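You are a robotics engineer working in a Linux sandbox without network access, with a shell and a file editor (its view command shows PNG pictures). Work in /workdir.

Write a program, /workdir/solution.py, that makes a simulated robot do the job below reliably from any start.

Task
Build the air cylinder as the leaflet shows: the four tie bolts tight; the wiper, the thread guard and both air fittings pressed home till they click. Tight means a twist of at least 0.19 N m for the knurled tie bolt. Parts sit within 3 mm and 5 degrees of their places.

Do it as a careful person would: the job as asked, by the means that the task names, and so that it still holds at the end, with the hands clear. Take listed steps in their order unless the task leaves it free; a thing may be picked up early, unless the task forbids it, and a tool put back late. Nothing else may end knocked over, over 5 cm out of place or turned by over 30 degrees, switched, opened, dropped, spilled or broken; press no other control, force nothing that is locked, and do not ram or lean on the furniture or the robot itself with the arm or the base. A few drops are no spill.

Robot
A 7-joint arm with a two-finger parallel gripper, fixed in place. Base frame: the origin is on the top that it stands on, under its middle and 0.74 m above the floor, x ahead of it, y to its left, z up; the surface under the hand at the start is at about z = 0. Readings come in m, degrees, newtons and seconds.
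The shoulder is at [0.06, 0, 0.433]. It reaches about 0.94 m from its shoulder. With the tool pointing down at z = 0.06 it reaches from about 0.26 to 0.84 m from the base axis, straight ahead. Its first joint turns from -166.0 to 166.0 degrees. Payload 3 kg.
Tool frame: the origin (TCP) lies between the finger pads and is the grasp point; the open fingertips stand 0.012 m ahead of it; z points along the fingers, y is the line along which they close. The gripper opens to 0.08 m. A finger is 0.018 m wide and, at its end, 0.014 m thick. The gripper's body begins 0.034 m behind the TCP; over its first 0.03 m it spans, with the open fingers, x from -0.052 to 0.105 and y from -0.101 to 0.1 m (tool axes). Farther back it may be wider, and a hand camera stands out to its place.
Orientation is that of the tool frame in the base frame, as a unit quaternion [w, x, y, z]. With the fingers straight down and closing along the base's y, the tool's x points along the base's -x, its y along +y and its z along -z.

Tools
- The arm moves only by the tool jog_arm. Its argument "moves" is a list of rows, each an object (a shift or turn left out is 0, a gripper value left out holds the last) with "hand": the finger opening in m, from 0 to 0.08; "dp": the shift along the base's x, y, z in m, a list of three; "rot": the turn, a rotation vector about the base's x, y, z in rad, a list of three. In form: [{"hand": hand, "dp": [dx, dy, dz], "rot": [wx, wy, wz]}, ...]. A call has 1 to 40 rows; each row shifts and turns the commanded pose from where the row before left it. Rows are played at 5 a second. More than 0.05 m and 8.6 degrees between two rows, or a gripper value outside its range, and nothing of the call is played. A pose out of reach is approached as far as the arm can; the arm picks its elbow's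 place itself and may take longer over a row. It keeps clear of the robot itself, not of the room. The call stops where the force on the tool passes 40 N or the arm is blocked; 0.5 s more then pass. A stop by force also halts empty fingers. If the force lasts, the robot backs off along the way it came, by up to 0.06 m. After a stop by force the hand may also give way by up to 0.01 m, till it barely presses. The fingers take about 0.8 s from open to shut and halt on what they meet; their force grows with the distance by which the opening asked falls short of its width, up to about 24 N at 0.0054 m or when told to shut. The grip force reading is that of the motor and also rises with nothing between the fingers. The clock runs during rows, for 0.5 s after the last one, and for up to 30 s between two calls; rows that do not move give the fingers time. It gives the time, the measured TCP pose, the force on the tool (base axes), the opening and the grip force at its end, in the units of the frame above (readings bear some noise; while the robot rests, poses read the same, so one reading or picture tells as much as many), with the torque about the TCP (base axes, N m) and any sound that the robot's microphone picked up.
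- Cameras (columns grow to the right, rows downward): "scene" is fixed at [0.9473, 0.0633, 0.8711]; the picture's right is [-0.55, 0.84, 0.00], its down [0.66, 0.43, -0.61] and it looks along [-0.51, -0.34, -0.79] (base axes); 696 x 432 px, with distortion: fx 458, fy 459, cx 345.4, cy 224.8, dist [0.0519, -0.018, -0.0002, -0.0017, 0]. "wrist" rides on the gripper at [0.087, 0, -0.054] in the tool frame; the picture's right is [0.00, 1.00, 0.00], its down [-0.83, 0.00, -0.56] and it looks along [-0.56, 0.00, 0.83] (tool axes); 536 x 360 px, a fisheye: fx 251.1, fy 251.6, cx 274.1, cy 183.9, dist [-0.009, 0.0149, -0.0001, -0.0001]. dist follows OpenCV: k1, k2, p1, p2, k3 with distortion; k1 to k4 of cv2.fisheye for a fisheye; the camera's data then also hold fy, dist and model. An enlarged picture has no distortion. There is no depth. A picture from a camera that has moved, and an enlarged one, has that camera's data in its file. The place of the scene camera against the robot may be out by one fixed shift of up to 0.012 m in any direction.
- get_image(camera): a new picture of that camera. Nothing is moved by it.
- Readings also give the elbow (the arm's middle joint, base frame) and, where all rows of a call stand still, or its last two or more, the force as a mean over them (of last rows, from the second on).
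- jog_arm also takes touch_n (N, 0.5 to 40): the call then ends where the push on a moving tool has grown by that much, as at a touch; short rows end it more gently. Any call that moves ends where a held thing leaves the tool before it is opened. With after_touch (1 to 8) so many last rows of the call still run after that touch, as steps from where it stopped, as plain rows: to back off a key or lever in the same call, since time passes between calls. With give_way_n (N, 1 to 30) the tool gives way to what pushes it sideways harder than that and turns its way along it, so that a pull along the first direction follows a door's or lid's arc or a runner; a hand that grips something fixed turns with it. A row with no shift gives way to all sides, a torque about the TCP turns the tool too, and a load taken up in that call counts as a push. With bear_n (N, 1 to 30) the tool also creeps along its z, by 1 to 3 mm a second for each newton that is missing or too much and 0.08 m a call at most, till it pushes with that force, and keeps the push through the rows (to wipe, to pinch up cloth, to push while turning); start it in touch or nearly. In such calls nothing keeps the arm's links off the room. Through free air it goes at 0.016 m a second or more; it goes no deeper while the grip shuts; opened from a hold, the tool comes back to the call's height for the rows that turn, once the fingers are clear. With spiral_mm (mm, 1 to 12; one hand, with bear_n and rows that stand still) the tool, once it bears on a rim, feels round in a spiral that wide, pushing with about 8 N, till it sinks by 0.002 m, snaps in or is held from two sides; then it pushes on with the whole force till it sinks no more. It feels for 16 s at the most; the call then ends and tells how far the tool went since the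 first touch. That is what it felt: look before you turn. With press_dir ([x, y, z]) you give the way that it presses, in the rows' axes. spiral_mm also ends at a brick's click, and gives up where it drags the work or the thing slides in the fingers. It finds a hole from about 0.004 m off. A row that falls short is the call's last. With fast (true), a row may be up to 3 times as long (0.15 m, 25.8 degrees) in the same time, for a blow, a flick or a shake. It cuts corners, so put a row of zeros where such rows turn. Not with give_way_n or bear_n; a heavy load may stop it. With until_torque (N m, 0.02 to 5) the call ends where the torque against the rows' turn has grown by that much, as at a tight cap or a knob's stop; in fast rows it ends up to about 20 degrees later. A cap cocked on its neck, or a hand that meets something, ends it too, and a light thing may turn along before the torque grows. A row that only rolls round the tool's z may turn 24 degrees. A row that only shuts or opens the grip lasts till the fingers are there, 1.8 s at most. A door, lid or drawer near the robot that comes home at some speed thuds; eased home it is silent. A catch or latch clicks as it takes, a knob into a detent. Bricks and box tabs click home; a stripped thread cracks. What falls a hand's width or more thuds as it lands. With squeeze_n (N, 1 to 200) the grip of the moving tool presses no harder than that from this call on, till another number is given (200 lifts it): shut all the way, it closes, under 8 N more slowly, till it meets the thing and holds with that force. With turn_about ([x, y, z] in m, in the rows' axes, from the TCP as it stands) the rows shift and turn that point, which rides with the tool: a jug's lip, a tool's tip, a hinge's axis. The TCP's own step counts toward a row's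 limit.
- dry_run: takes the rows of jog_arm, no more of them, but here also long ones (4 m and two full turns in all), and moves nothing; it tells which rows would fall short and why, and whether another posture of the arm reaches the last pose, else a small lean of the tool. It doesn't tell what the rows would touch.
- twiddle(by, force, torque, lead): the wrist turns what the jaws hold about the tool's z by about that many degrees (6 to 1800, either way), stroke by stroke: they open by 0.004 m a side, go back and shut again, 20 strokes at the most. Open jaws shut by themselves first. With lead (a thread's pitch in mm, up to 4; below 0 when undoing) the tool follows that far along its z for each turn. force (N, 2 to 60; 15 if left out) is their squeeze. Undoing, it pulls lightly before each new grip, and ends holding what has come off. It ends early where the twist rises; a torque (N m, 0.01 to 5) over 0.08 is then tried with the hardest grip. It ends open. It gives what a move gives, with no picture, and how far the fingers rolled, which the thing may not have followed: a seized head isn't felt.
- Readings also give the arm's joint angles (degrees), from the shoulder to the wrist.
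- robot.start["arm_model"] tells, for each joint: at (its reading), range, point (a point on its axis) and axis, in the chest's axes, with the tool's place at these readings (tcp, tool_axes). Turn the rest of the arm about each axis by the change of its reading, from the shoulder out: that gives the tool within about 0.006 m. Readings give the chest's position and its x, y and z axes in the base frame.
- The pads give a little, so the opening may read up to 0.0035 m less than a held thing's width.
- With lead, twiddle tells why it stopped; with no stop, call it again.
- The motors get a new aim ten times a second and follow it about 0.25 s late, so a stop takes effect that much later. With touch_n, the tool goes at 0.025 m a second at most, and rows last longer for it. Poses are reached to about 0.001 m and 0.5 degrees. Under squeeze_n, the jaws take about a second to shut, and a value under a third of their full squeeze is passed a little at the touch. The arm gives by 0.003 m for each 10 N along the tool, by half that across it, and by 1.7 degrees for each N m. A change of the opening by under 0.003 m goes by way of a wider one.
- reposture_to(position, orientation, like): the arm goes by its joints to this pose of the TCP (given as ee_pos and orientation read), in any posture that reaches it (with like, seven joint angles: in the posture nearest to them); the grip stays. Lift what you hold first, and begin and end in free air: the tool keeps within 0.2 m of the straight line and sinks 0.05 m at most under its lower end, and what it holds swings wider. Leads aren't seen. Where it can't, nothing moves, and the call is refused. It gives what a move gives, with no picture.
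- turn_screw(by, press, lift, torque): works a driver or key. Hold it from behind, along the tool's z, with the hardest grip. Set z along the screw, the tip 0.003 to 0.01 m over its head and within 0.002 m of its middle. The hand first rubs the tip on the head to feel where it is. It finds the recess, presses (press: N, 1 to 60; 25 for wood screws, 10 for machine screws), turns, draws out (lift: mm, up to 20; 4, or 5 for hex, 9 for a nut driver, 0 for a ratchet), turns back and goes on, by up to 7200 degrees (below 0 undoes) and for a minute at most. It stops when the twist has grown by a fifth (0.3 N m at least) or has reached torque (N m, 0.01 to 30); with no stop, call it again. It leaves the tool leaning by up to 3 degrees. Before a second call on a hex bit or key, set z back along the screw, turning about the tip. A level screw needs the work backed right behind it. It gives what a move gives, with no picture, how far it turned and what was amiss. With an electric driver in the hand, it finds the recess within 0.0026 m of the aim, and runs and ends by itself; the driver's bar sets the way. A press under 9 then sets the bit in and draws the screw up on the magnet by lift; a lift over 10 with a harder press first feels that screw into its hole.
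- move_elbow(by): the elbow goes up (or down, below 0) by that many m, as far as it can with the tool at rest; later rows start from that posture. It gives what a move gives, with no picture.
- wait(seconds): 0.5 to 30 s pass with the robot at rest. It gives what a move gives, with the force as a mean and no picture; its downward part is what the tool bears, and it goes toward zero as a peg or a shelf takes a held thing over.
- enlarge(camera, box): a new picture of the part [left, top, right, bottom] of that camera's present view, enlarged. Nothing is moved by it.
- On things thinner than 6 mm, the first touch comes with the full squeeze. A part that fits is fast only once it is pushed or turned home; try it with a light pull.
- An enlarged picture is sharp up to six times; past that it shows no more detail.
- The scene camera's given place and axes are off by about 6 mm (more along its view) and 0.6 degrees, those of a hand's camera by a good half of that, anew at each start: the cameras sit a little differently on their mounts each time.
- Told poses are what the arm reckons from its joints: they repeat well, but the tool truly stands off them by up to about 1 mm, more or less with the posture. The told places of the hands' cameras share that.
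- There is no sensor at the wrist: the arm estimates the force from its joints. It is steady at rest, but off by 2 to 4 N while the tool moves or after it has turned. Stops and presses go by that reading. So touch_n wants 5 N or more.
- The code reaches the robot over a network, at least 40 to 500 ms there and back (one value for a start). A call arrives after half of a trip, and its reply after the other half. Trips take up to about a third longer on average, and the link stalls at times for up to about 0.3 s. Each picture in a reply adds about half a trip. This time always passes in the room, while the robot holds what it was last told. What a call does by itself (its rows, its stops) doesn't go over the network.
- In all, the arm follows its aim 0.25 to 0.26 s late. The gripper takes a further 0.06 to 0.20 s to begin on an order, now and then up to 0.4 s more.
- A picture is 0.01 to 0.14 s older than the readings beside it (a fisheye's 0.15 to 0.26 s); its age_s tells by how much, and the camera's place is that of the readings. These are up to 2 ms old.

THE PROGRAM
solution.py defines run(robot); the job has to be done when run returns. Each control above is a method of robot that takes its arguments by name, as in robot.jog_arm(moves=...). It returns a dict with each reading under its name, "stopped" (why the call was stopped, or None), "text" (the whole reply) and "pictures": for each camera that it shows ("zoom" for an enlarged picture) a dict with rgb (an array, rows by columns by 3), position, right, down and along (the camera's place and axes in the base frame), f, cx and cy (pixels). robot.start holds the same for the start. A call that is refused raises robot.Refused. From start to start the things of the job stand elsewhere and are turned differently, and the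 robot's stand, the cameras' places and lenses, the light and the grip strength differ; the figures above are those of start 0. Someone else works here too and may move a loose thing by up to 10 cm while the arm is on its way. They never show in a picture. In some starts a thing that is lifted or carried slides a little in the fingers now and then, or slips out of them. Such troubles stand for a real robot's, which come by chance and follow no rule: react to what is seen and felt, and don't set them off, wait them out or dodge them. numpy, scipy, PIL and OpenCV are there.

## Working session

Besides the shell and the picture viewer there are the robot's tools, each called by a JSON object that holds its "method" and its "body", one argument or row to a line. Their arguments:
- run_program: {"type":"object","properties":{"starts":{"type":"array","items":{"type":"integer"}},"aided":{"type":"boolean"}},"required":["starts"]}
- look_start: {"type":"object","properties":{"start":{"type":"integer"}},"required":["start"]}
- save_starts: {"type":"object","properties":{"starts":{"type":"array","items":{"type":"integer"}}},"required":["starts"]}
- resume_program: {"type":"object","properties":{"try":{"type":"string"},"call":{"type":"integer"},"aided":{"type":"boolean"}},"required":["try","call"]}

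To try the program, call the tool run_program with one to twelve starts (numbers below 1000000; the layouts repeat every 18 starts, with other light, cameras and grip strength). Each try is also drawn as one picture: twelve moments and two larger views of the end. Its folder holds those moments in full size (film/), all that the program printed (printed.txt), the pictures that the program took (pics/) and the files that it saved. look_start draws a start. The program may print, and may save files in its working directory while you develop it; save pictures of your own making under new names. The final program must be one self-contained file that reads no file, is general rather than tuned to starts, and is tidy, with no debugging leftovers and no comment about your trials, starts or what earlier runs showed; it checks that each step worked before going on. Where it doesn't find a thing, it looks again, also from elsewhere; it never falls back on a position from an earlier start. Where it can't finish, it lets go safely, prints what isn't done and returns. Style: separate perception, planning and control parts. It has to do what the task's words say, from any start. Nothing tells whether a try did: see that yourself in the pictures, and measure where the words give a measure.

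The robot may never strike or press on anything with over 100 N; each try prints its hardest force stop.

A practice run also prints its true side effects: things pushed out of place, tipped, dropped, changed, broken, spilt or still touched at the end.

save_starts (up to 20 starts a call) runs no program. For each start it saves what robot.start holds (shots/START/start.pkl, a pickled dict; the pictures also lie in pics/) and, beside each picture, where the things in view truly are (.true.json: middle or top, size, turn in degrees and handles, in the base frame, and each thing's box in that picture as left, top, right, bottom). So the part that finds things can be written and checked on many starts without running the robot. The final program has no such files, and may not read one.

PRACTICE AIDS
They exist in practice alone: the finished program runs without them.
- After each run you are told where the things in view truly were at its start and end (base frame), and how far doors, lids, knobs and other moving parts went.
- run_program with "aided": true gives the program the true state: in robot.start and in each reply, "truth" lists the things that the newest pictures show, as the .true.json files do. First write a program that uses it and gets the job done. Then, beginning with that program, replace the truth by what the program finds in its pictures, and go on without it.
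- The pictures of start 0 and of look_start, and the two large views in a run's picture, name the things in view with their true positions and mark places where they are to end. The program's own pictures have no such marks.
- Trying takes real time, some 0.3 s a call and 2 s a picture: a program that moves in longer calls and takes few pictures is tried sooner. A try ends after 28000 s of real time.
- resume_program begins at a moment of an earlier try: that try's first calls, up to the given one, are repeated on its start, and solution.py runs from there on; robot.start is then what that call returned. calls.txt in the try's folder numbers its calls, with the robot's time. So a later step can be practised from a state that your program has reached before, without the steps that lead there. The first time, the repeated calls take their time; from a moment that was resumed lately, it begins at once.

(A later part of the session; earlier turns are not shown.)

```bash
cd /workdir && cat src/a_head.py src/b_shapes.py src/c_parts.py
```

```text
"""Builds the air cylinder of the leaflet with a 7-joint arm, a parallel gripper and a wrist camera.

The file has five parts: geometry helpers, the models of the parts, perception, planning and
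control, and at the end the job itself. Poses are 4 x 4 matrices in the robot's base frame.
Lengths are in metres and angles in degrees, but the drawings of the parts are in millimetres.
"""
import contextlib
import itertools
import re
from dataclasses import dataclass, replace
from functools import cache, cached_property

import cv2
import numpy as np
from scipy import ndimage, optimize, spatial
from scipy.spatial.transform import Rotation

# ======================================================================================
# Geometry
# ======================================================================================

MM = 1e-3
UP = np.array([0.0, 0.0, 1.0])


def unit(v):
    v = np.asarray(v, float)
    return v / np.maximum(np.linalg.norm(v, axis=-1, keepdims=True), 1e-12)


def norm(v):
    return float(np.linalg.norm(v))


def wrap(angle):
    return (angle + 180.0) % 360.0 - 180.0


def frame(axes=None, origin=(0.0, 0.0, 0.0)):
    pose = np.eye(4)
    if axes is not None:
        pose[:3, :3] = axes
    pose[:3, 3] = origin
    return pose


def turn(axis, angle):
    """The rotation matrix for a turn about 'x', 'y' or 'z'."""
    c, s = np.cos(np.radians(angle)), np.sin(np.radians(angle))
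    i, j = {"x": (1, 2), "y": (2, 0), "z": (0, 1)}[axis]
    axes = np.eye(3)
    axes[i, i], axes[i, j], axes[j, i], axes[j, j] = c, -s, s, c
    return axes


def from_rotvec(vector):
    return cv2.Rodrigues(np.asarray(vector, float))[0]


def to_rotvec(axes):
    return Rotation.from_matrix(axes).as_rotvec()


def inverse(pose):
    return frame(pose[:3, :3].T, -pose[:3, :3].T @ pose[:3, 3])


def apply(pose, points):
    return np.asarray(points, float) @ pose[:3, :3].T + pose[:3, 3]


def shifted(pose, shift):
    return frame(pose[:3, :3], pose[:3, 3] + shift)


def raised(pose, height):
    return shifted(pose, height * UP)


def at_height(pose, z):
    return raised(pose, z - pose[2, 3])


def nudged(pose, change, pivot=(0.0, 0.0, 0.0)):
    """The pose shifted by change[:3] and turned by change[3:] about its own point pivot."""
    rotation, centre = from_rotvec(change[3:]), apply(pose, pivot)
    return frame(rotation @ pose[:3, :3], centre + rotation @ (pose[:3, 3] - centre) + change[:3])


def heading(pose):
    return float(np.degrees(np.arctan2(pose[1, 0], pose[0, 0])))


def tilt(pose):
    return float(np.degrees(np.arccos(np.clip(pose[2, 2], -1.0, 1.0))))


def angle_between(a, b):
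    return float(np.degrees(norm(to_rotvec(a[:3, :3] @ b[:3, :3].T))))


def aligning(a, b):
    """The smallest rotation that takes the direction a to b."""
    axis = np.cross(a, b)
    return from_rotvec(unit(axis) * np.arctan2(norm(axis), np.dot(a, b)))


# ======================================================================================
# Models: the shapes of the things on the bench
# ======================================================================================

class Area:
    """A polygon (mm) with a quick test for points that lie well inside it."""

    def __init__(self, corners):
        corners = np.asarray(corners, float)
        self.cell = max(0.05, np.sqrt(np.prod(np.ptp(corners, axis=0))) / 1000)
        self.origin = corners.min(0) - 3 * self.cell
        cells = (corners - self.origin) / self.cell
        mask = np.zeros(cells.max(0).astype(int)[::-1] + 5, np.uint8)
        cv2.fillPoly(mask, [np.round(cells).astype(np.int32)], 1)
        self.mask = cv2.erode(mask, np.ones((5, 5), np.uint8)) > 0

    def contains(self, a, b):
        rows, cols = self.mask.shape
        col = np.clip((a - self.origin[0]) / self.cell + 0.5, 0, cols - 1).astype(np.int32)
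        row = np.clip((b - self.origin[1]) / self.cell + 0.5, 0, rows - 1).astype(np.int32)
        return self.mask[row, col]


def line_samples(a, b, spacing):
    """Rows of point and tangent along a straight edge."""
    a, b = np.asarray(a, float), np.asarray(b, float)
    count = int(round(norm(b - a) / spacing))
    steps = (np.arange(count)[:, None] + 0.5) / max(count, 1)
    return np.c_[a + steps * (b - a), np.tile(unit(b - a), (count, 1))]


class Lathe:
    """A solid of revolution about an upright axis, given by its outline of (radius, height)."""

    def __init__(self, outline, centre=(0.0, 0.0)):
        self.outline = np.array(outline, float)
        self.centre = np.array([*centre, 0.0])
        self.area = Area([(r if r > 0 else -1.0, z) for r, z in outline])

    def contains(self, points):
        radius = np.hypot(points[..., 0] - self.centre[0], points[..., 1] - self.centre[1])
        return self.area.contains(radius, points[..., 2])

    def edges(self, spacing, eye=None):
        """Its circles and, when an eye is given, its flanks as seen from there."""
        rows = []
        for r, z in self.outline[self.outline[:, 0] > 0]:
            a = np.linspace(0, 2 * np.pi, max(12, int(2 * np.pi * r / spacing)), endpoint=False)
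            rows.append(np.c_[r * np.cos(a), r * np.sin(a), z + 0 * a, -np.sin(a), np.cos(a), 0 * a])
        if eye is not None:
            x, y, height = eye - self.centre
            for (r0, z0), (r1, z1) in zip(self.outline[:-1], self.outline[1:]):
                if z1 - z0 < spacing / 2 or min(r0, r1) <= 0:
                    continue
                cosine = (r0 + (r1 - r0) * (height - z0) / (z1 - z0)) / max(np.hypot(x, y), 1e-6)
                for side in (-1, 1) if abs(cosine) < 1 else ():
                    a = np.arctan2(y, x) + side * np.arccos(cosine)
                    c, s = np.cos(a), np.sin(a)
                    rows.append(line_samples((r0 * c, r0 * s, z0), (r1 * c, r1 * s, z1), spacing))
        return np.vstack(rows) + np.r_[self.centre, 0, 0, 0]


class Prism:
    """An upright prism over a polygon."""

    def __init__(self, corners, bottom, top):
        self.corners, self.bottom, self.top = np.array(corners, float), bottom, top
        self.area = Area(corners)

    def contains(self, points):
        level = (points[..., 2] > self.bottom + 0.1) & (points[..., 2] < self.top - 0.1)
        return level & self.area.contains(points[..., 0], points[..., 1])

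    def edges(self, spacing, eye=None):
        rows = []
        for a, b in zip(self.corners, np.roll(self.corners, -1, axis=0)):
            rows += [line_samples((*a, z), (*b, z), spacing) for z in (self.bottom, self.top)]
            rows.append(line_samples((*a, self.bottom), (*a, self.top), spacing))
        return np.vstack(rows)


class Shape:
    """Solids less bores; tells which of its edges an eye can see."""

    SIGHT_STEPS = np.r_[0.3 * 1.35 ** np.arange(10), np.arange(6.0, 60.0, 2.0), np.arange(60.0, 190.0, 3.0)]

    def __init__(self, *solids, bores=(), grain=None):
        self.solids, self.bores, self.grain = solids, bores, grain
        corners = np.vstack([solid.edges(2.0)[:, :3] for solid in solids])
        self.low, self.high = corners.min(0), corners.max(0)
        self.middle = (self.low + self.high) / 2 * MM
        self.reach = float(np.linalg.norm(corners * MM - self.middle, axis=1).max())
        self.radius = float(np.hypot(corners[:, 0], corners[:, 1]).max()) * MM
        self.height = float(self.high[2]) * MM
        self.steps = self.SIGHT_STEPS[self.SIGHT_STEPS < 2 * self.reach / MM]

    def contains(self, points):
        near = np.all((points > self.low) & (points < self.high), axis=-1)
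        chosen = points[near]
        inside = np.any([solid.contains(chosen) for solid in self.solids], axis=0)
        for bore in self.bores:
            inside[inside] = ~bore.contains(chosen[inside])
        near[near] = inside
        return near

    def flipped(self, pose):
        """The pose turned end for end."""
        return pose @ frame(turn("x", 180), (0, 0, self.height))

    @cached_property
    def cloud(self):
        """Points (m) that stand for the shape in tests for clearance."""
        spacing = self.grain or max(5.0, self.reach / MM / 14)
        steps = [np.linspace(a + 0.3, b - 0.3, int((b - a) / spacing) // 2 * 2 + 3) for a, b in zip(self.low, self.high)]
        grid = np.stack(np.meshgrid(*steps), -1)
        inside = self.contains(grid)
        skin = grid[inside & ~ndimage.binary_erosion(inside)]
        return np.vstack([skin, *(solid.edges(spacing)[:, :3] for solid in self.solids)]) * MM

    @cached_property
    def rests(self):
        """The poses in which it can lie on level ground, with its middle over the origin."""
        heights = np.array([-((self.cloud - self.cloud.mean(0)) @ turn("y", angle)[2]).min() for angle in range(181)])
        stable = np.flatnonzero(heights == ndimage.minimum_filter1d(heights, 21, mode="mirror"))
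        poses = [frame(turn("y", angle)) @ frame(None, -self.middle) for angle in stable]
        return [raised(pose, -apply(pose, self.cloud)[:, 2].min()) for pose in poses]

    def rims(self, height):
        """Rows of point (mm) and tangent along the level edges near that height (m)."""
        rows = np.vstack([part.edges(self.radius / MM / 10) for part in (*self.solids, *self.bores)])
        rows = rows[(np.abs(rows[:, 2] - height / MM + 0.8) < 0.9) & (rows[:, 5] == 0)]
        return rows[np.linspace(0, len(rows) - 1, 71).astype(int)]

    def visible_edges(self, eye, spacing):
        """Points and tangents of the edges seen from eye, and which of them are outlines."""
        eye, spacing = eye / MM, spacing / MM
        rows = [solid.edges(spacing, eye) for solid in self.solids]
        for bore in self.bores:
            rims = bore.edges(spacing)
            rows.append(rims[rims[:, 2] < bore.outline[:, 1].max()])
        rows = np.vstack(rows)
        sight = unit(eye - rows[:, :3])
        seen = ~self.contains(rows[:, None, :3] + sight[:, None] * self.steps[:, None]).any(1)
        rows, sight = rows[seen], sight[seen]
        outline = ~self.contains(rows[:, None, :3] - sight[:, None] * self.steps[:7, None]).any(1)
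        return rows[:, :3] * MM, rows[:, 3:], outline

    def hides(self, eye, points):
        """Which of the points lie behind this shape as seen from eye (all in its own frame)."""
        sight = unit(eye - points)
        closest = np.einsum("ij,ij->i", self.middle - points, sight)
        hidden = np.linalg.norm(points + sight * closest[:, None] - self.middle, axis=1) < self.reach
        along = closest[hidden, None] + np.arange(-self.reach, self.reach, 1.5 * MM)
        probes = points[hidden, None] + sight[hidden, None] * along[..., None]
        between = (along > 0) & (along < np.linalg.norm(eye - points[hidden], axis=1, keepdims=True))
        hidden[hidden] = (self.contains(probes / MM) & between).any(1)
        return hidden


def box(x0, x1, y0, y1, bottom, top):
    return Prism([(x0, y0), (x1, y0), (x1, y1), (x0, y1)], bottom, top)


def tube(outer, inner, height, bevel):
    """A ring with bevelled rims, or a disc if inner is 0."""
    outside = [(outer - bevel, 0), (outer, bevel), (outer, height - bevel), (outer - bevel, height)]
    if not inner:
        return Lathe([(0, 0), *outside, (0, height)])
    return Lathe([(inner + bevel, 0), *outside, (inner + bevel, height), (inner, height - bevel), (inner, bevel)])


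def drilling(centre, radius, bevel, top, bottom):
    """A countersunk hole into a face at the height top."""
    rim = radius + bevel
    return Lathe([(0, bottom), (radius, bottom), (radius, top - bevel), (rim, top), (rim, top + 1), (0, top + 1)], centre)


BOLT_HOLES = ((34, 34), (-34, -34), (34, -34), (-34, 34))
PORT = (62, 0)
END_CAP = [(44, 16), (44, 39), (39, 44), (-39, 44), (-44, 39), (-44, -39), (-39, -44), (39, -44), (44, -39),
           (44, -16), (80, -16), (80, 16)]


@dataclass(eq=False)
class Kind:
    """A kind of thing. Its own frame has its origin at the foot of its upright axis."""
    name: str
    shape: Shape
    colour: str = None
    face: tuple = (0, 0)  # radius and height (mm) of a circle on the face by which it is known
    level: float = 0.0  # the height (m) of its foot where it is laid out
    symmetry: int = 0  # the turn that leaves its looks the same; 0 for any
    sunk: bool = False  # whether it is laid out in a hole of the block
    reversible: bool = False

    def handier(self, hold):
        """A reversible part's top is whichever end is nearer to the hand."""
        return self.shape.flipped(hold) if self.reversible and hold[2, 2] > 0 else hold


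BASE = Kind("base", Shape(
    Prism(END_CAP, 10, 36),
    bores=[*(drilling(hole, 3.25, 0.95, 36, 15) for hole in BOLT_HOLES), drilling(PORT, 5.15, 0.95, 36, 15),
           drilling((0, 0), 28.8, 1, 36, 27)]), "blue", (36, 36), symmetry=360)
STOP = Kind("yellow end stop", Shape(tube(15, 0, 14, 1.1)), "yellow", (10, 14), reversible=True)
SEAL = Kind("barrel seal", Shape(tube(28.2, 22, 4.4, 0.75)), "black", (25, 4.4), level=0.010, reversible=True)
ROD = Kind("piston rod", Shape(Lathe(
    [(0, 0), (23.2, 0), (24.7, 1.5), (24.7, 3.4), (24.7, 6.6), (24.7, 13.4), (24.7, 16.6), (24.7, 18.5), (23.2, 20),
     (8, 20), (8, 134.1), (6.8, 135.3), (5.8, 135.3), (5.8, 148.5), (4.8, 149.5), (0, 149.5)])), "grey", (17, 20))
SENSOR_RING = Kind("sensor ring", Shape(tube(21, 8.3, 9, 1)), "green", (15, 9), reversible=True)
SPACER = Kind("stroke spacer", Shape(tube(13, 8.3, 18, 1)), "white", (10.7, 18), reversible=True)
BUMPER = Kind("bumper ring", Shape(tube(16, 8.3, 10, 1)), "orange", (12, 10), reversible=True)
BARREL = Kind("cylinder barrel", Shape(tube(28.5, 25.1, 90, 0.85)), "grey", (26.8, 90), reversible=True)
HEAD = Kind("cylinder head", Shape(
    Prism(END_CAP, 7, 25), Lathe([(0, 0), (23.8, 0), (24.8, 1), (24.8, 7.5), (18, 7.5), (18, 25), (18, 40), (17, 41), (0, 41)]),
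    bores=[*(drilling(hole, 3.45, 1.2, 25, 6) for hole in BOLT_HOLES), drilling(PORT, 5.15, 0.95, 25, 10),
           drilling((0, 0), 11.15, 1, 41, -1)]), "blue", (32, 25), symmetry=360)
BOLT_THREAD = (2.9, 18.5)
BOLT = Kind("tie bolt", Shape(Lathe(
    [(0, 0), (2.2, 0), (2.9, 0.7), BOLT_THREAD, (2.9, 115), (6.3, 115), (6.3, 129), (12.4, 129), (12.4, 145), (0, 145)])),
    "black", (8, 145), level=0.005, sunk=True)
BUSH = Kind("bronze rod bush", Shape(Lathe(
    [(8.25, 0), (10, 0), (11, 1), (11, 20), (15, 20), (15, 27.4), (14.4, 28), (8.85, 28), (8.25, 27.4)])),
    "bronze", (11.7, 28))
WIPER = Kind("rod wiper", Shape(Lathe(
    [(19, 0), (21.45, 0), (22, 0.55), (22, 17.15), (21.15, 18), (9.15, 18), (8.5, 17.35), (8.5, 15), (18.3, 15), (18.3, 0.7)])),
    "black", (15, 18))
GUARD = Kind("red thread guard", Shape(Lathe(
    [(0, 16), (6.2, 16), (6.2, 0.95), (7.15, 0), (9.5, 0), (9.5, 18.4), (7.9, 20), (0, 20)])), "red", (5, 20))
FITTING = Shape(Lathe(
    [(0, 0), (4.15, 0), (5, 0.85), (5, 11), (7.7, 11), (8.5, 11.8), (8.5, 22.2), (7.7, 23), (8.5, 23.8), (8.5, 31.15),
     (7.65, 32), (3.75, 32), (2.9, 31.15), (2.9, 23.85), (0, 23.85)]))
YELLOW_FITTING = Kind("yellow air fitting", FITTING, "yellow", (5.7, 32), level=0.029, sunk=True)
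GREEN_FITTING = Kind("green air fitting", FITTING, "green", (5.7, 32), level=0.029, sunk=True)

FIXTURE = Kind("fixture", Shape(box(-64, 89, -94, 94, 0, 10), box(-12, 12, 44, 75, 10, 24), box(-12, 12, -75, -44, 10, 24)))
BLOCK = Kind("bolt block", Shape(box(-115, 115, -50, 50, 0, 40)), "wood", (20, 40), symmetry=180)
SEAL_REST = Kind("seal rest", Shape(box(-40, 40, -20, 20, 0, 3), box(-40, 40, 12, 20, 3, 10), box(-40, 40, -20, -12, 3, 10)),
                 "white", (10, 10), symmetry=180)
LEAFLET = Kind("leaflet", Shape(box(-303, 0, -215, 215, -2, 0)))
LEAFLET_LEAN = 60
WALL = Kind("wall", Shape(box(-1, 0, -450, 450, 0, 700)))
STAND = Kind("robot's stand", Shape(
    box(-205, 147, -127, 217, 66, 101), Lathe([(0, 100), (30, 100), (30, 800), (0, 800)], (-160, 180)),
    Lathe([(0, 100), (106, 100), (106, 130), (106, 155), (106, 180), (106, 205), (88, 290), (88, 350), (75, 420), (0, 420)],
          (60, 0)), grain=12))
FINGER = Shape(box(-9.7, 9.7, 0, 15.5, -7, 12.7), box(-11.5, 11.5, 0, 22, -17, -6), box(-12, 12, 0, 27, -34, -16))
PAD_MIDDLE = (0, 0, 0.006)


@dataclass
class Step:
    """One part of the leaflet: where it goes and how it is handled. Lengths are in mm."""
    kind: Kind
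    mate: Kind  # what it is aimed by
    seat: tuple  # where its foot comes to rest, in the mate's frame
    width: float  # its width where it is gripped
    grip: tuple  # the heights on it of the fingertips and of the top of the gripped stretch
    gates: tuple  # the heights over its seat at which it meets a rim
    pitches: tuple = (0,)  # leans of the hand with which it can be put in, the best first
    release: float = 0.0  # the height over its seat below which the hand cannot follow it
    slack: float = 1.8  # how far short of that it may stop
    headroom: float = 22.0  # how far over the first rim it is aimed
    overhang: float = 0.0  # how far ahead of the pads' middle it is held
    skew: float = 0.0  # how far from square to its axis it is gripped, when it lies on its side
    yaw: float = 0.0
    clicks: bool = False


STEPS = (
    Step(STOP, BASE, (0, 0, 22.3), 30, (10, 14), (5,), release=4.5, slack=2.5),
    Step(SEAL, BASE, (0, 0, 27.3), 56.4, (1.7, 4.4), (9,), release=7.5, slack=2.5),
    Step(ROD, BASE, (0, 0, 36), 16, (112, 134), (0,)),
    Step(SENSOR_RING, ROD, (0, 0, 20.3), 42, (2, 9), (115.3,), release=87, slack=15),
    Step(SPACER, ROD, (0, 0, 29.5), 26, (7, 18), (106.3,), release=73, slack=15),
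    Step(BUMPER, ROD, (0, 0, 47.5), 32, (2, 10), (88.3,), release=60, slack=15),
    Step(BARREL, BASE, (0, 0, 31.6), 57, (66, 90), (33.4, 24.4, 4.4), pitches=(-52, -48, -60), slack=2.2),
    Step(HEAD, BASE, (0, 0, 114.8), 36, (31, 41), (57, 7), yaw=90),
    *(Step(BOLT, HEAD, (*hole, -84.3), 24.8, (132.5, 145), (109.3, 5.7)) for hole in BOLT_HOLES),
    Step(BUSH, HEAD, (0, 0, 21), 30, (21.5, 28), (36, 20)),
    Step(WIPER, HEAD, (0, 0, 35), 44, (4, 18), (6.5,), clicks=True),
    Step(GUARD, HEAD, (0, 0, 57.1), 19, (6, 20), (13.6,), clicks=True),
    Step(YELLOW_FITTING, HEAD, (*PORT, 14), 17, (17, 32), (11,), clicks=True),
    Step(GREEN_FITTING, BASE, (*PORT, 25), 17, (19, 32), (11,), pitches=(-57, -63, -69, -45), headroom=10, overhang=4.5, clicks=True),
)
BOLT_TRAVEL = 6.08  # mm of thread from where a bolt comes to rest in its hole to where it is tight
BOLT_PITCH = 1.0
BOLT_SINK = 0.95
```

```bash
cd /workdir && cat src/d_view.py src/e_search.py
```

```text
# ======================================================================================
# Perception
# ======================================================================================

def slopes_of(rgb):
    even = 4.6 * (rgb + 5.0) ** 0.8
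    return [cv2.Sobel(even, -1, *order, scale=1 / 8) for order in ((1, 0), (0, 1))]


def contrast_across(gx, gy, nx, ny):
    across, along = gx * nx + gy * ny, gx * ny - gy * nx
    return np.sqrt(np.maximum((across * across - 3 * along * along).sum(-1), 0))


def edge_weight(contrast):
    """Near 1 for a clear edge, near 0 for grain."""
    return contrast ** 2 / (contrast ** 2 + 6.0 ** 2)


class View:
    """An undistorted picture, the poses of tool and camera, and what is known to block the sight."""

    def __init__(self, picture, tool, mount, blockers=()):
        self.rgb = cv2.GaussianBlur(np.asarray(picture["rgb"], np.float32), (0, 0), 0.8)
        self.size = np.array(self.rgb.shape[1::-1])
        self.focal, self.centre = picture["f"], np.array([picture["cx"], picture["cy"]])
        self.tool, self.pose, self.blockers = tool, tool @ mount, list(blockers)
        self.slopes = slopes_of(self.rgb)

    @property
    def eye(self):
        return self.pose[:3, 3]

    def project(self, points):
        local = (np.asarray(points) - self.eye) @ self.pose[:3, :3]
        return self.focal * local[..., :2] / np.maximum(local[..., 2:], 1e-4) + self.centre

    def on_level(self, pixel, z):
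        ray = self.pose[:3, :3] @ np.r_[(np.asarray(pixel) - self.centre) / self.focal, 1.0]
        return self.eye + ray * (z - self.eye[2]) / min(ray[2], -1e-3)

    def pixel_size(self, point):
        return max(float((point - self.eye) @ self.pose[:3, 2]), 0.02) / self.focal

    def covers(self, pixels, margin=3):
        return np.all((pixels > margin) & (pixels < self.size - 1 - margin), axis=-1)

    def sees(self, points, blockers=()):
        seen = self.covers(self.project(points))
        for shape, pose in [*self.blockers, *blockers]:
            back = inverse(pose)
            seen[seen] = ~shape.hides(apply(back, self.eye), apply(back, points[seen]))
        return seen

    @staticmethod
    def sample(image, pixels):
        return cv2.remap(image, np.float32(pixels), None, cv2.INTER_LINEAR, borderMode=cv2.BORDER_REPLICATE)

    def colours(self, points):
        return self.sample(self.rgb, self.project(points)[None])[0]

    def contrast(self, pixels, normals):
        """How strong an edge runs at pixels (n, m, 2) across the normals (n, 2)."""
        slopes = (self.sample(slope, pixels) for slope in self.slopes)
        return contrast_across(*slopes, *np.float32(normals.T[:, :, None, None])) * self.covers(pixels, 1)


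class Trace:
    """The edges of a shape as one view should show them, and their match with that view."""

    def __init__(self, view, shape, pose, blockers=(), count=60):
        spacing = max(2 * np.pi * min(shape.reach, 0.025) / count, 2 * view.pixel_size(pose[:3, 3]))
        points, tangents, outline = shape.visible_edges(apply(inverse(pose), view.eye), spacing)
        seen = view.sees(apply(pose, points), blockers)
        self.view, self.share = view, float(seen.mean())
        self.points, self.tangents = points[seen], tangents[seen]
        self.weights = np.where(outline[seen], 1.0, 0.4)

    def lay_out(self, pose):
        """The edge points in the room and in the picture, and the edges' normals there."""
        points = apply(pose, self.points)
        pixels = self.view.project(points)
        along = unit(self.view.project(apply(pose, self.points + 1e-4 * self.tangents)) - pixels)
        return points, pixels, np.c_[-along[:, 1], along[:, 0]]

    def match(self, pose, window):
        """For each edge point: where it is, how its picture moves across the edge when it is
        shifted, how far off (px) the nearest edge in the picture lies, and how good that is."""
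        points, pixels, normals = self.lay_out(pose)
        offsets = np.arange(-np.ceil(2.5 * window) - 1, np.ceil(2.5 * window) + 2)
        contrast = self.view.contrast(pixels[:, None] + normals[:, None] * offsets[:, None], normals)
        left, mid, right = contrast[:, :-2], contrast[:, 1:-1], contrast[:, 2:]
        peak = (mid > left) & (mid >= right)
        where = offsets[1:-1] + peak * 0.5 * (right - left) / np.maximum(2 * mid - left - right, 1e-6)
        nearness = peak * np.exp(-0.5 * (where / window) ** 2)
        best = np.arange(len(points)), np.argmax(nearness * mid / (mid + 20.0), axis=1)
        moved = self.view.project(points[:, None] + 1e-5 * np.eye(3)) - pixels[:, None]
        slope = np.einsum("nij,nj->ni", moved, normals) / 1e-5
        return points, slope, where[best], nearness[best] * edge_weight(mid[best])

    def scores(self, pose, shifts):
        """The share of the edges that the picture bears out, for each shift of the pose."""
        points, _, normals = self.lay_out(pose)
        contrast = self.view.contrast(self.view.project(points[:, None] + shifts), normals)
        return self.weights @ edge_weight(contrast) / self.weights.sum()


@dataclass
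class Fit:
    pose: np.ndarray
    support: float = 0.0  # the share of its edges in sight that the pictures bear out
    share: float = 0.0  # the share of its edges that nothing hides
    evidence: float = 0.0  # grows with the number of edges that are borne out


def refine(views, shape, pose, freedom, blockers=(), pivot=(0, 0, 0), windows=(3, 2, 1.5, 1, 1), prior=None):
    """Draws the shape's edges onto those of the views. freedom is a 6 x n matrix whose columns
    are the shifts and turns (about pivot) by which the pose may plausibly differ from prior."""
    traces = [Trace(view, shape, pose, blockers, 100) for view in views]
    traces = [trace for trace in traces if len(trace.points) >= 8]
    if not traces:
        return Fit(pose)
    prior = pose if prior is None else prior
    change = np.r_[apply(pose, pivot) - apply(prior, pivot), to_rotvec(pose[:3, :3] @ prior[:3, :3].T)]
    amounts = np.linalg.lstsq(freedom, change, rcond=None)[0]
    for window in np.repeat(windows, 2):
        matrix, vector = np.eye(len(amounts)), -amounts
        for trace in traces:
            points, slope, offset, quality = trace.match(pose, window)
            jacobian = np.c_[slope, np.cross(points - apply(pose, pivot), slope)] @ freedom
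            weighted = jacobian.T * (quality * trace.weights * 0.5)
            matrix, vector = matrix + weighted @ jacobian, vector + weighted @ offset
        step = np.linalg.solve(matrix, vector)
        amounts, pose = amounts + step, nudged(pose, freedom @ step, pivot)
    borne = sum(trace.match(pose, 1.3)[3] @ trace.weights for trace in traces)
    total = sum(trace.weights.sum() for trace in traces)
    return Fit(pose, borne / total, max(trace.share for trace in traces), borne - 0.35 * total)


def freedom_of(shift=(0, 0, 0), angle=(0, 0, 0), axes=np.eye(3)):
    """The freedom to shift (m) along and to turn (degrees) about the given axes."""
    spread = np.r_[shift, np.radians(angle)]
    return (np.kron(np.eye(2), axes) * spread)[:, spread > 0]


def slide(view, shape, pose, reach, axes=np.eye(3)[:2], blockers=()):
    """The shift of the pose, by up to reach along one or two axes, that fits the view best."""
    trace = Trace(view, shape, pose, blockers, 40)
    if len(trace.points) < 8:
        return Fit(pose)
    count = int(min(np.ceil(reach / (1.5 * view.pixel_size(apply(pose, shape.middle)))), 900 ** (1 / len(axes))))
    steps = np.linspace(-reach, reach, 2 * count + 1)
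    shifts = np.array(list(itertools.product(steps, repeat=len(axes)))) @ axes
    scores = trace.scores(pose, shifts)
    return Fit(shifted(pose, shifts[np.argmax(scores)]), float(scores.max()), trace.share)


class Overhead:
    """A view redrawn as if its camera looked straight down, as maps of its edges by direction."""

    DIRECTIONS = 12
    BORDER = 200

    def __init__(self, view, ignored=()):
        centre = view.on_level(view.size / 2, 0.0)
        self.eye, self.cell = view.eye, max(view.pixel_size(centre), 0.8 * MM)
        corners = np.array([view.on_level(view.size * corner, 0.0) for corner in np.ndindex(2, 2)])
        corners = np.clip(corners, centre - 350 * self.cell, centre + 350 * self.cell)
        x, y = np.meshgrid(*(np.arange(corners[:, i].min(), corners[:, i].max(), self.cell) for i in (0, 1)))
        self.grid = np.dstack([x, y, 0 * x])
        pixels = view.project(self.grid)
        slopes, covered = slopes_of(view.sample(view.rgb, pixels)), np.uint8(view.covers(pixels))
        for shape, pose in ignored:
            outline = cv2.convexHull(np.int32(self.cells_of(apply(pose, shape.cloud))))
            cv2.polylines(cv2.fillConvexPoly(covered, outline, 0), [outline], True, 0, 5)
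        self.maps = []
        for angle in np.arange(self.DIRECTIONS) * np.pi / self.DIRECTIONS:
            weight = edge_weight(contrast_across(*slopes, float(np.cos(angle)), float(np.sin(angle))) / 2)
            self.maps.append(np.pad(np.uint16(255 * cv2.GaussianBlur(weight, (0, 0), 0.7) * covered), self.BORDER))

    def cells_of(self, points):
        """The columns and rows at which points appear."""
        rays = points - self.eye
        return ((self.eye + rays * self.eye[2] / np.maximum(-rays[:, 2:], 0.01) - self.grid[0, 0]) / self.cell)[:, :2]

    def match(self, patterns, count):
        """Slides patterns of edges over the maps. Each has a yaw, the rows and columns where it holds, and its
        points' offsets and tangents. Returns the points on the table and the yaws of the best matches."""
        best, best_yaw = np.zeros(self.grid.shape[:2], np.uint16), np.zeros(self.grid.shape[:2])
        for yaw, tile, offsets, tangents in patterns:
            score = np.zeros_like(best[tile])
            corners = np.clip(np.round(offsets).astype(int), -self.BORDER, self.BORDER) + self.BORDER
            directions = np.round((np.arctan2(tangents[:, 1], tangents[:, 0]) / np.pi + 0.5) * self.DIRECTIONS).astype(int)
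            for (x, y), direction in zip(corners + (tile[1].start, tile[0].start), directions % self.DIRECTIONS):
                score += self.maps[direction][y:y + score.shape[0], x:x + score.shape[1]]
            best_yaw[tile][score > best[tile]] = yaw
            best[tile] = np.maximum(best[tile], score)
        for _ in range(count):
            row, col = np.unravel_index(np.argmax(best), best.shape)
            yield self.grid[row, col], best_yaw[row, col]
            cv2.circle(best, (int(col), int(row)), 10, 0, -1)

    def search(self, kind, count):
        """The upright poses at which the rims of that kind's face are best borne out."""
        rims, whole = kind.shape.rims(kind.face[1] * MM), (slice(0, None), slice(0, None))
        nearer = 1 - (kind.level + kind.face[1] * MM) / self.eye[2]
        patterns = ((yaw, whole, rims[:, :3] @ turn("z", yaw)[:2].T * MM / nearer / self.cell, rims[:, 3:] @ turn("z", yaw).T)
                    for yaw in np.arange(0, max(kind.symmetry, 1), min(4.0, 0.2 / kind.shape.radius)))
        return [at_height(frame(turn("z", yaw), self.eye + (point - self.eye) * nearer), kind.level)
                for point, yaw in self.match(patterns, count)]

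    def search_resting(self, kind, rest, count):
        """The poses, like rest but for place and heading, at which that kind's edges are best borne out."""
        shape, height = kind.shape, apply(rest, kind.shape.middle)[2]
        turns = int(np.ceil(shape.reach / 0.003)) + 2 if kind.symmetry or 20 < tilt(rest) < 160 else 0
        sectors = np.linspace(0, 360, 8 * turns, endpoint=False).reshape(8, -1) if turns else np.zeros((1, 1))

        def pose_at(point, yaw):
            return frame(turn("z", yaw), (point + (self.eye - point) * height / self.eye[2]) * (1, 1, 0)) @ rest

        def patterns():
            rows, cols = (np.array_split(np.arange(size), size // 130 + 1) for size in self.grid.shape[:2])
            for row, col, yaws in itertools.product(rows, cols, sectors):
                tile, centre = (slice(row[0], row[-1] + 1), slice(col[0], col[-1] + 1)), (int(row.mean()), int(col.mean()))
                eye = apply(inverse(pose_at(self.grid[centre], yaws.mean())), self.eye)
                points, tangents, outline = shape.visible_edges(eye, shape.reach / 10)
                ranks = np.cumsum(1 + 2 * outline)
                chosen = np.searchsorted(ranks, np.linspace(1, ranks[-1], 71))
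                for yaw in yaws:
                    pose = pose_at(self.grid[centre], yaw)
                    a, b = (self.cells_of(apply(pose, (points + step * tangents)[chosen])) for step in (0, 1e-4))
                    yield yaw, tile, a - centre[::-1], b - a

        return [pose_at(point, yaw) for point, yaw in self.match(patterns(), count)]


def tool_of(reply):
    return frame(Rotation.from_quat(np.roll(reply["orientation"], -1)).as_matrix(), reply["ee_pos"])


def camera_of(picture):
    axes = np.array([picture["right"], picture["down"], picture["along"]]).T
    return frame(Rotation.from_matrix(axes).as_matrix(), picture["position"])


def fingers_of(tool, opening):
    return [(FINGER, tool @ frame(turn("z", side)) @ frame(None, (0, opening / 2, 0))) for side in (0, 180)]


class Camera:
    """The wrist camera and its place on the tool."""

    def __init__(self, robot):
        picture = robot.start["pictures"]["wrist"]
        self.robot, self.focal = robot, picture["f"]
        self.centre, self.size = np.array([picture["cx"], picture["cy"]]), np.array(picture["rgb"].shape[1::-1])
        self.told_mount = inverse(tool_of(robot.start)) @ camera_of(picture)
        self.mount = self.told_mount

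    def take(self, tool, opening, point, radius):
        """An enlarged view of all that lies within radius of point."""
        x, y, z = local = apply(inverse(tool @ self.mount), point)
        middle = self.centre + self.focal * np.arctan2(np.hypot(x, y), z) * unit((x, y))
        half = int(np.clip(self.focal * np.arctan(radius / norm(local)), 40, self.size.min() / 2 - 1))
        left, top = np.clip(np.round(middle) - half, 0, self.size - 2 * half - 1).astype(int).tolist()
        picture = self.robot.enlarge(camera="wrist", box=[left, top, left + 2 * half, top + 2 * half])["pictures"]["zoom"]
        tool = frame(camera_of(picture)[:3, :3] @ self.told_mount[:3, :3].T, tool[:3, 3])
        return View(picture, tool, self.mount, fingers_of(tool, opening))

    def calibrate(self, sightings):
        """Corrects the mount from (view, pose of the base) pairs. Returns the base's true pose
        and how far the sightings then disagree."""
        top = (0, 0, BASE.shape.height)

        def base_of(x):
            return frame(turn("z", x[8]), (x[6], x[7], 0.0))

        def misses(x):
            rows = []
            for view, pose in sightings:
                seen, base = view.tool @ nudged(self.told_mount, x[:6]) @ inverse(view.pose) @ pose, base_of(x)
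                rows += [(apply(seen, top) - apply(base, top)) / MM,
                         np.degrees(to_rotvec(seen[:3, :3] @ base[:3, :3].T)) * (1.5, 1.5, 3)]
            return np.concatenate([*rows, x[:3] / MM / 30, np.degrees(x[3:6]) / 5])

        first = sightings[0][1]
        result = optimize.least_squares(misses, [*np.zeros(6), *first[:2, 3], heading(first)], loss="soft_l1", f_scale=0.5)
        self.mount = nudged(self.told_mount, result.x[:6])
        return base_of(result.x), float(np.std(result.fun)) * MM
```

```bash
cd /workdir && cat src/f_bench.py src/g_kin.py
```

```text
HUES = {"red": (-15, 10), "orange": (10, 23), "bronze": (23, 34), "yellow": (34, 65), "green": (100, 170),
        "blue": (190, 230), "wood": (12, 45)}
SHADES = {"black": (0, 0.8), "grey": (0.6, 9), "white": (1.15, 9)}
CLEAR_FIT, SURE_FIT, FAIR_FIT = 0.6, 0.52, 0.45


@dataclass(eq=False)
class Thing:
    kind: Kind
    pose: np.ndarray = None
    support: float = 0.0  # how well it was seen there; 0 when it has since been missed
    loose: bool = True
    astray: bool = False  # whether it may lie otherwise than it was laid out
    run: float = 0.0  # how far (mm) a bolt has been turned down its thread

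    @property
    def body(self):
        return self.kind.shape, self.pose

    @property
    def middle(self):
        return apply(self.pose, self.kind.shape.middle)


class Bench:
    """What is known of the things on the bench, and how views add to it."""

    def __init__(self):
        self.base, self.fixture, self.leaflet, self.wall = (Thing(kind, loose=False) for kind in (BASE, FIXTURE, LEAFLET, WALL))
        self.parts = [Thing(step.kind) for step in STEPS]
        self.things = [Thing(STAND, np.eye(4), loose=False), self.base, self.fixture, self.leaflet, self.wall,
                       Thing(BLOCK), *self.parts, Thing(SEAL_REST)]
        self.table_colour = np.ones(3)

    def thing(self, kind):
        return next(thing for thing in self.things if thing.kind is kind)

    def bodies(self, *without):
        return [thing.body for thing in self.things if thing.pose is not None and thing not in without]

    def floor(self, *without):
        """The height above which no loose thing is met, wherever it may have been put."""
        tops = [thing.kind.level + thing.kind.shape.height for thing in self.things if thing.loose and thing not in without]
        return max(tops) + 0.025

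    def settle(self):
        """Things that have gone astray and are not yet found are taken to have fallen straight down."""
        for thing in self.parts:
            if thing.astray and not thing.support and thing.pose is not None:
                thing.pose = raised(thing.pose, -apply(thing.pose, thing.kind.shape.cloud)[:, 2].min())

    def set_base(self, pose):
        self.base.pose = self.fixture.pose = pose
        self.set_leaflet(pose @ frame(turn("y", LEAFLET_LEAN), (-0.2, 0, 0)))

    def set_leaflet(self, pose):
        """The leaflet stands before a wall, so the arm stays on this side of it."""
        self.leaflet.pose = pose
        behind = apply(inverse(self.base.pose), pose[:3, 3])[0] - 0.21
        self.wall.pose = self.base.pose @ frame(None, (behind, 0, 0))

    def is_like(self, kind, colours):
        """Which of the colours, as the camera saw them, go with that kind."""
        hue, saturation, value = cv2.cvtColor(np.float32([colours / self.table_colour]), cv2.COLOR_RGB2HSV)[0].T
        if kind.colour in HUES:
            low, high = HUES[kind.colour]
            return (saturation > 0.22) & ((hue - low) % 360 <= high - low)
        low, high = SHADES[kind.colour]
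        return (saturation * np.minimum(value, 1) < 0.2) & (low <= value) & (value <= high)

    def has_colour(self, view, kind, pose):
        around = np.linspace(0, 2 * np.pi, 24, endpoint=False)
        radius, height = kind.face
        points = np.c_[radius * np.cos(around), radius * np.sin(around), height + 0 * around] * MM
        return self.is_like(kind, np.median(view.colours(apply(pose, points)), axis=0, keepdims=True))[0]

    def fit(self, view, thing, pose, reach=0.0):
        """The thing's pose near the given one, standing on the same level."""
        kind, others = thing.kind, self.bodies(thing)
        if reach:
            pose = slide(view, kind.shape, pose, reach, blockers=others).pose
        lean = 0.15 if kind is BOLT else 0
        freedom = freedom_of((0.004, 0.004, 0.0004), (lean, lean, 2 if kind.symmetry or thing.astray else 0))
        return refine([view], kind.shape, pose, freedom, others, (0, 0, kind.face[1] * MM), (3, 2, 1.5, 1))

    def find_base(self, view):
        self.table_colour = np.median(view.rgb[::4, ::4].reshape(-1, 3), axis=0)
        fits = [fit_base(view, pose) for pose in Overhead(view).search(BASE, 3)]
        fits = [fit for fit in fits if fit.support * fit.share > CLEAR_FIT]
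        fits = [fit for fit in fits if slide(view, FIXTURE.shape, fit.pose, 0.003, blockers=[(BASE.shape, fit.pose)]).support > FAIR_FIT]
        if not fits:
            return False
        best = max(fits, key=lambda fit: fit.support * fit.share)
        self.set_base(frame(turn("z", heading(best.pose)), (*best.pose[:2, 3], 0.0)))
        return True

    def find_leaflet(self, view):
        guess = self.leaflet.pose
        poses = [nudged(guess, (*guess[:3, 1] * aside, 0, 0, np.radians(yaw))) for aside in (-0.09, 0.09) for yaw in range(-10, 11)]
        best = max((slide(view, LEAFLET.shape, pose, 0.09) for pose in poses), key=lambda fit: fit.support)
        best = refine([view], LEAFLET.shape, best.pose, freedom_of((0.01, 0.01, 0.003), (1, 1, 2)), windows=(6, 4, 3, 2, 1))
        if best.support > FAIR_FIT:
            self.set_leaflet(best.pose)
        return best.support > FAIR_FIT

    def notice(self, view, content=CLEAR_FIT):
        """Checks the loose things that a wide view should show, and searches it for those that are
        not known as well as content."""
        loose = [thing for thing in self.things if thing.loose]
        for thing in loose:
            if thing.support and view.covers(view.project(thing.middle), 20):
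                fit = self.fit(view, thing, thing.pose, 0.004)
                if fit.share > 0.7 and fit.support < 0.38:
                    thing.support = 0.0
        upright = [thing for thing in loose if not thing.astray]
        wanted = dict.fromkeys(thing.kind for thing in upright if thing.support < content)
        overhead = Overhead(view) if wanted else None
        for kind in wanted:
            alike = [thing for thing in upright if thing.kind is kind]
            for pose in overhead.search(kind, 4 + 2 * len(alike)):
                if self.has_colour(view, kind, pose):
                    self.consider(view, alike, pose)

    def consider(self, view, alike, pose):
        """Takes the pose for one of several like things, if it is better founded than what is known."""
        def is_there(other):
            return other.pose is not None and norm(other.pose[:3, 3] - pose[:3, 3]) < 0.02

        thing = min(alike, key=lambda other: (not is_there(other), other.support))
        fit = self.fit(view, thing, pose)
        support = fit.support * min(fit.share / 0.75, 1.0)
        rivals = [other.support if other.loose else 1.0 for other in (self.base, *self.parts) if is_there(other)]
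        if support > max(thing.support, FAIR_FIT, *rivals):
            thing.pose, thing.support = at_height(fit.pose, pose[2, 3]), support

    def search_astray(self, view, thing):
        """Fits of a thing that may lie any way up, on other things too, or be back in its holder; the best first."""
        kind, fits = thing.kind, []
        known = [other for other in (self.leaflet, *self.parts) if other is not thing and (other.support or not other.loose)]
        overhead = Overhead(view, [other.body for other in known])
        rests = [rest for rest in kind.shape.rests if not (kind.reversible and tilt(rest) > 135)]
        for rest, level in itertools.product(rests, (0.004, 0.038)):
            for pose in overhead.search_resting(kind, raised(rest, level), 6):
                middle = apply(pose, kind.shape.middle)
                rise = self.ground_level(middle) - level
                pose = shifted(pose, (view.eye - middle) * rise / (view.eye - middle)[2])
                if abs(rise) < 0.012 and self.is_like(kind, view.colours(apply(pose, kind.shape.cloud))).mean() > 0.12:
                    fits.append(self.fit(view, thing, pose, 0.002))
        if kind.level:
            fits += [self.fit(view, thing, pose) for pose in overhead.search(kind, 4) if self.has_colour(view, kind, pose)]
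        return sorted((fit for fit in fits if fit.support > 0.4 and fit.share > 0.4), key=lambda fit: -fit.evidence)

    def ground_level(self, point):
        """The height of the surface that a thing would lie on there."""
        for thing in (self.thing(BLOCK), self.base, self.fixture):
            shape = thing.kind.shape
            if thing.pose is not None and shape.solids[0].area.contains(*apply(inverse(thing.pose), point)[:2] / MM):
                return shape.solids[0].top * MM
        return 0.0


def triangulate(views, shape, pose, others):
    """The pose in all six freedoms, from two views, of a shape that the first one shows at pose."""
    sight = unit(apply(pose, shape.middle) - views[0].eye)
    axis = unit(np.cross(sight, pose[:3, 2]))
    poses = [nudged(pose, np.r_[0, 0, 0, axis * np.radians(angle)], shape.middle) for angle in range(-20, 21, 4)]
    guess = max((slide(views[1], shape, pose, 0.02, sight[None], others) for pose in poses), key=lambda fit: fit.support)
    freedom = freedom_of((0.004, 0.004, 0.004), (4, 4, 4))

    def best_of(*starts):
        fits = (refine(views, shape, start, freedom, others, shape.middle, (6, 4, 3, 2, 1.5, 1)) for start in starts)
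        return max(fits, key=lambda fit: fit.evidence)

    pose = best_of(pose, guess.pose).pose
    return best_of(pose, shape.flipped(pose))


def fit_base(view, pose):
    freedom = freedom_of((0.01, 0.01, 0.01), (1, 1, 2))
    return refine([view], BASE.shape, pose, freedom, pivot=(0, 0, BASE.shape.height), windows=(5, 4, 3, 2, 1.5, 1, 1))


def fit_held(view, shape, hold, others, swivel):
    """The pose of a held shape that was at hold in the tool's frame, and may since have slid
    between the pads. It is taken to have turned between them, by up to swivel, only if that fits clearly better."""
    pose, axes = view.tool @ hold, view.tool[:3, :3]
    pivot = apply(inverse(hold), PAD_MIDDLE)

    def fit_at(angle, reach, play):
        guess = nudged(pose, np.r_[0, 0, 0, np.radians(angle) * axes[:, 1]], pivot)
        guess = slide(view, shape, guess, reach, axes.T[[0, 2]], others).pose
        freedom = freedom_of((0.002, 0.0005, 0.002), np.array([0.7, 3, 1]) * play, axes)
        return refine([view], shape, guess, freedom, others, pivot, (8, 5, 3, 2, 1.5, 1))

    slid = best = max(fit_at(0, 0.003, 0), fit_at(0, 0.009, 0), key=lambda fit: fit.support)
    for angle in sorted(range(-swivel, swivel + 1, 6), key=abs):
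        best = max(best, fit_at(angle, 0.006 if angle else 0.003, 1), key=lambda fit: fit.support)
        if best.support > CLEAR_FIT:
            break
    return best if best.support > slid.support + 0.04 else slid


def fit_thread(view, pose):
    """A held bolt's lean toward the camera hardly shows in its outline, so it is read from where
    the dark shank gives way to the bright thread. Returns the corrected pose, or None."""
    across, knob = view.tool[:3, 1], apply(inverse(pose) @ view.tool, PAD_MIDDLE) * UP
    facing, (radius, height) = heading(inverse(pose) @ view.tool), BOLT_THREAD
    arc = np.array([turn("z", facing + aside) @ (radius, 0, height) for aside in range(-40, 41, 10)]) * MM
    poses = [nudged(pose, np.r_[0, 0, 0, angle * across], knob) for angle in np.radians(np.arange(-15, 20, 0.05))]
    red = view.sample(view.rgb, view.project([apply(leant, arc) for leant in poses]))[..., 0].mean(1)
    rise = 12 * ndimage.gaussian_filter1d(np.log(red + 10), 4, order=1)
    steps = np.flatnonzero((rise > 0.14) & (rise == ndimage.maximum_filter1d(rise, 41)))
    return poses[steps[0]] if len(steps) else None


# ======================================================================================
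# Planning
# ======================================================================================

TOOL_DOWN = np.diag([-1.0, 1.0, -1.0])


def tool_pose(point, yaw, pitch=0.0):
    """The tool at point. Its camera looks toward yaw, and the fingers lean that way by pitch."""
    return frame(turn("z", yaw) @ turn("y", -pitch) @ TOOL_DOWN, point)


def tool_yaw(pose):
    return float(np.degrees(np.arctan2(-pose[0, 1], pose[1, 1])))


def tool_pitch(pose):
    return float(np.degrees(np.arctan2(-pose[2, 0], -pose[2, 2])))


def turns(axis, angles):
    return Rotation.from_rotvec(np.outer(angles, axis))


def turn_toward(axis, u, w, product=0.0):
    """The turn (rad) about axis that brings u nearest to w; by how much more or less it has to be
    turned to have that scalar product with w; and whether it can have it. For rows of vectors."""
    across = u - np.outer(u @ axis, axis)
    a, b = (across * w).sum(-1), (np.cross(axis, u) * w).sum(-1)
    cosine = (product - ((u - across) * w).sum(-1)) / np.hypot(a, b)
    return np.arctan2(b, a), np.arccos(np.clip(cosine, -1, 1)), np.abs(cosine) <= 1


class Kinematics:
    """The arm as robot.start describes it."""

    def __init__(self, start):
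        model, chest = start["arm_model"], np.array(start["chest position"])
        self.zero, self.limits = np.array(model["at"]), np.array(model["range"])
        self.points, self.axes = np.array(model["point"]) + chest, unit(model["axis"])
        self.tool = frame(tool_of(start)[:3, :3], model["tcp"] + chest)
        self.shoulder = self.points[0]

    def bearing(self, point):
        return float(np.degrees(np.arctan2(point[1] - self.shoulder[1], point[0] - self.shoulder[0])))

    def distance(self, point):
        return norm((np.asarray(point) - self.shoulder)[:2])

    def forward(self, joints):
        """The tool's pose, and a point and the direction of each joint's axis."""
        rotation, shift, points, axes = np.eye(3), np.zeros(3), [], []
        for point, axis, angle in zip(self.points, self.axes, np.radians(joints - self.zero)):
            points.append(rotation @ point + shift)
            axes.append(rotation @ axis)
            rotation = rotation @ from_rotvec(axis * angle)
            shift = points[-1] - rotation @ point
        return frame(rotation, shift) @ self.tool, np.array(points), np.array(axes)

    def slack(self, joints):
        """How far the joints are from the nearest of their stops."""
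        return np.minimum(joints - self.limits[:, 0], self.limits[:, 1] - joints).min(-1)

    def postures(self, pose):
        """All joint angles for the pose. The last joint's angle is tried in steps; the distance of
        the wrist from the shoulder then gives the elbow's, and the others follow."""
        axes, (shoulder, elbow, wrist, flange) = self.axes, self.points[[0, 3, 4, 6]]
        spins, sides = (grid.ravel() for grid in np.meshgrid(np.radians(np.arange(*self.limits[6]) - self.zero[6]), (1, -1)))
        motion = pose @ inverse(self.tool)
        from_hand = turns(axes[6], spins).apply(apply(inverse(motion), shoulder) - flange) + flange - wrist
        lower, upper = wrist - elbow, shoulder - elbow
        product = (lower @ lower + upper @ upper - (from_hand ** 2).sum(1)) / 2
        folded, opened, spans = turn_toward(axes[3], lower[None], upper, product)
        from_forearm = turns(axes[3], opened - folded).apply(upper) - lower
        straight, bent, bends = turn_toward(axes[5], from_hand, axes[4], from_forearm @ axes[4])
        nods = straight + sides * bent
        rolls = turn_toward(axes[4], turns(axes[5], nods).apply(from_hand), from_forearm)[0]
        outer = np.c_[folded - opened, rolls, nods, spins]
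        upper_arm = Rotation.from_matrix(motion[:3, :3])
        for axis, angles in zip(axes[:2:-1], outer.T[::-1]):
            upper_arm = upper_arm * turns(axis, -angles)
        x, y, z = (upper_arm * Rotation.from_euler("ZYZ", self.zero[:3], degrees=True)).as_matrix().T
        inner = np.degrees(np.c_[np.arctan2(z[1], z[0]), np.arccos(np.clip(z[2], -1, 1)), np.arctan2(y[2], -x[2])])
        outer = np.degrees(outer) + self.zero[3:]
        joints = np.vstack([np.c_[angles, outer][spans & bends] for angles in (inner, inner * (1, -1, 1) + (180, 0, 180))])
        joints = self.limits.mean(1) + wrap(joints - self.limits.mean(1))
        return joints[self.slack(joints) > 1.5]

    def track(self, pose, joints):
        """The joint angles that the arm comes to when it is jogged to the pose, or None if it falls short."""
        for _ in range(16):
            tool, points, axes = self.forward(joints)
            miss = np.r_[pose[:3, 3] - tool[:3, 3], 0.3 * cv2.Rodrigues(pose[:3, :3] @ tool[:3, :3].T)[0][:, 0]]
            if norm(miss) < 2e-4:
                return joints if self.slack(joints) > 0.3 else None
            jacobian = np.c_[np.cross(axes, tool[:3, 3] - points), 0.3 * axes]
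            change = np.degrees(jacobian @ np.linalg.solve(jacobian.T @ jacobian + 2e-5 * np.eye(6), miss))
            joints = joints + change * min(1.0, 10.0 / np.abs(change).max())
        return None

    def upright(self, joints):
        """The arm drawn up with the tool hanging down, facing the same way as at these joint angles."""
        return np.array([np.clip(self.bearing(self.forward(joints)[1][4]), -100, 100), -10, 0, 135, 0, 55, joints[6]])
```

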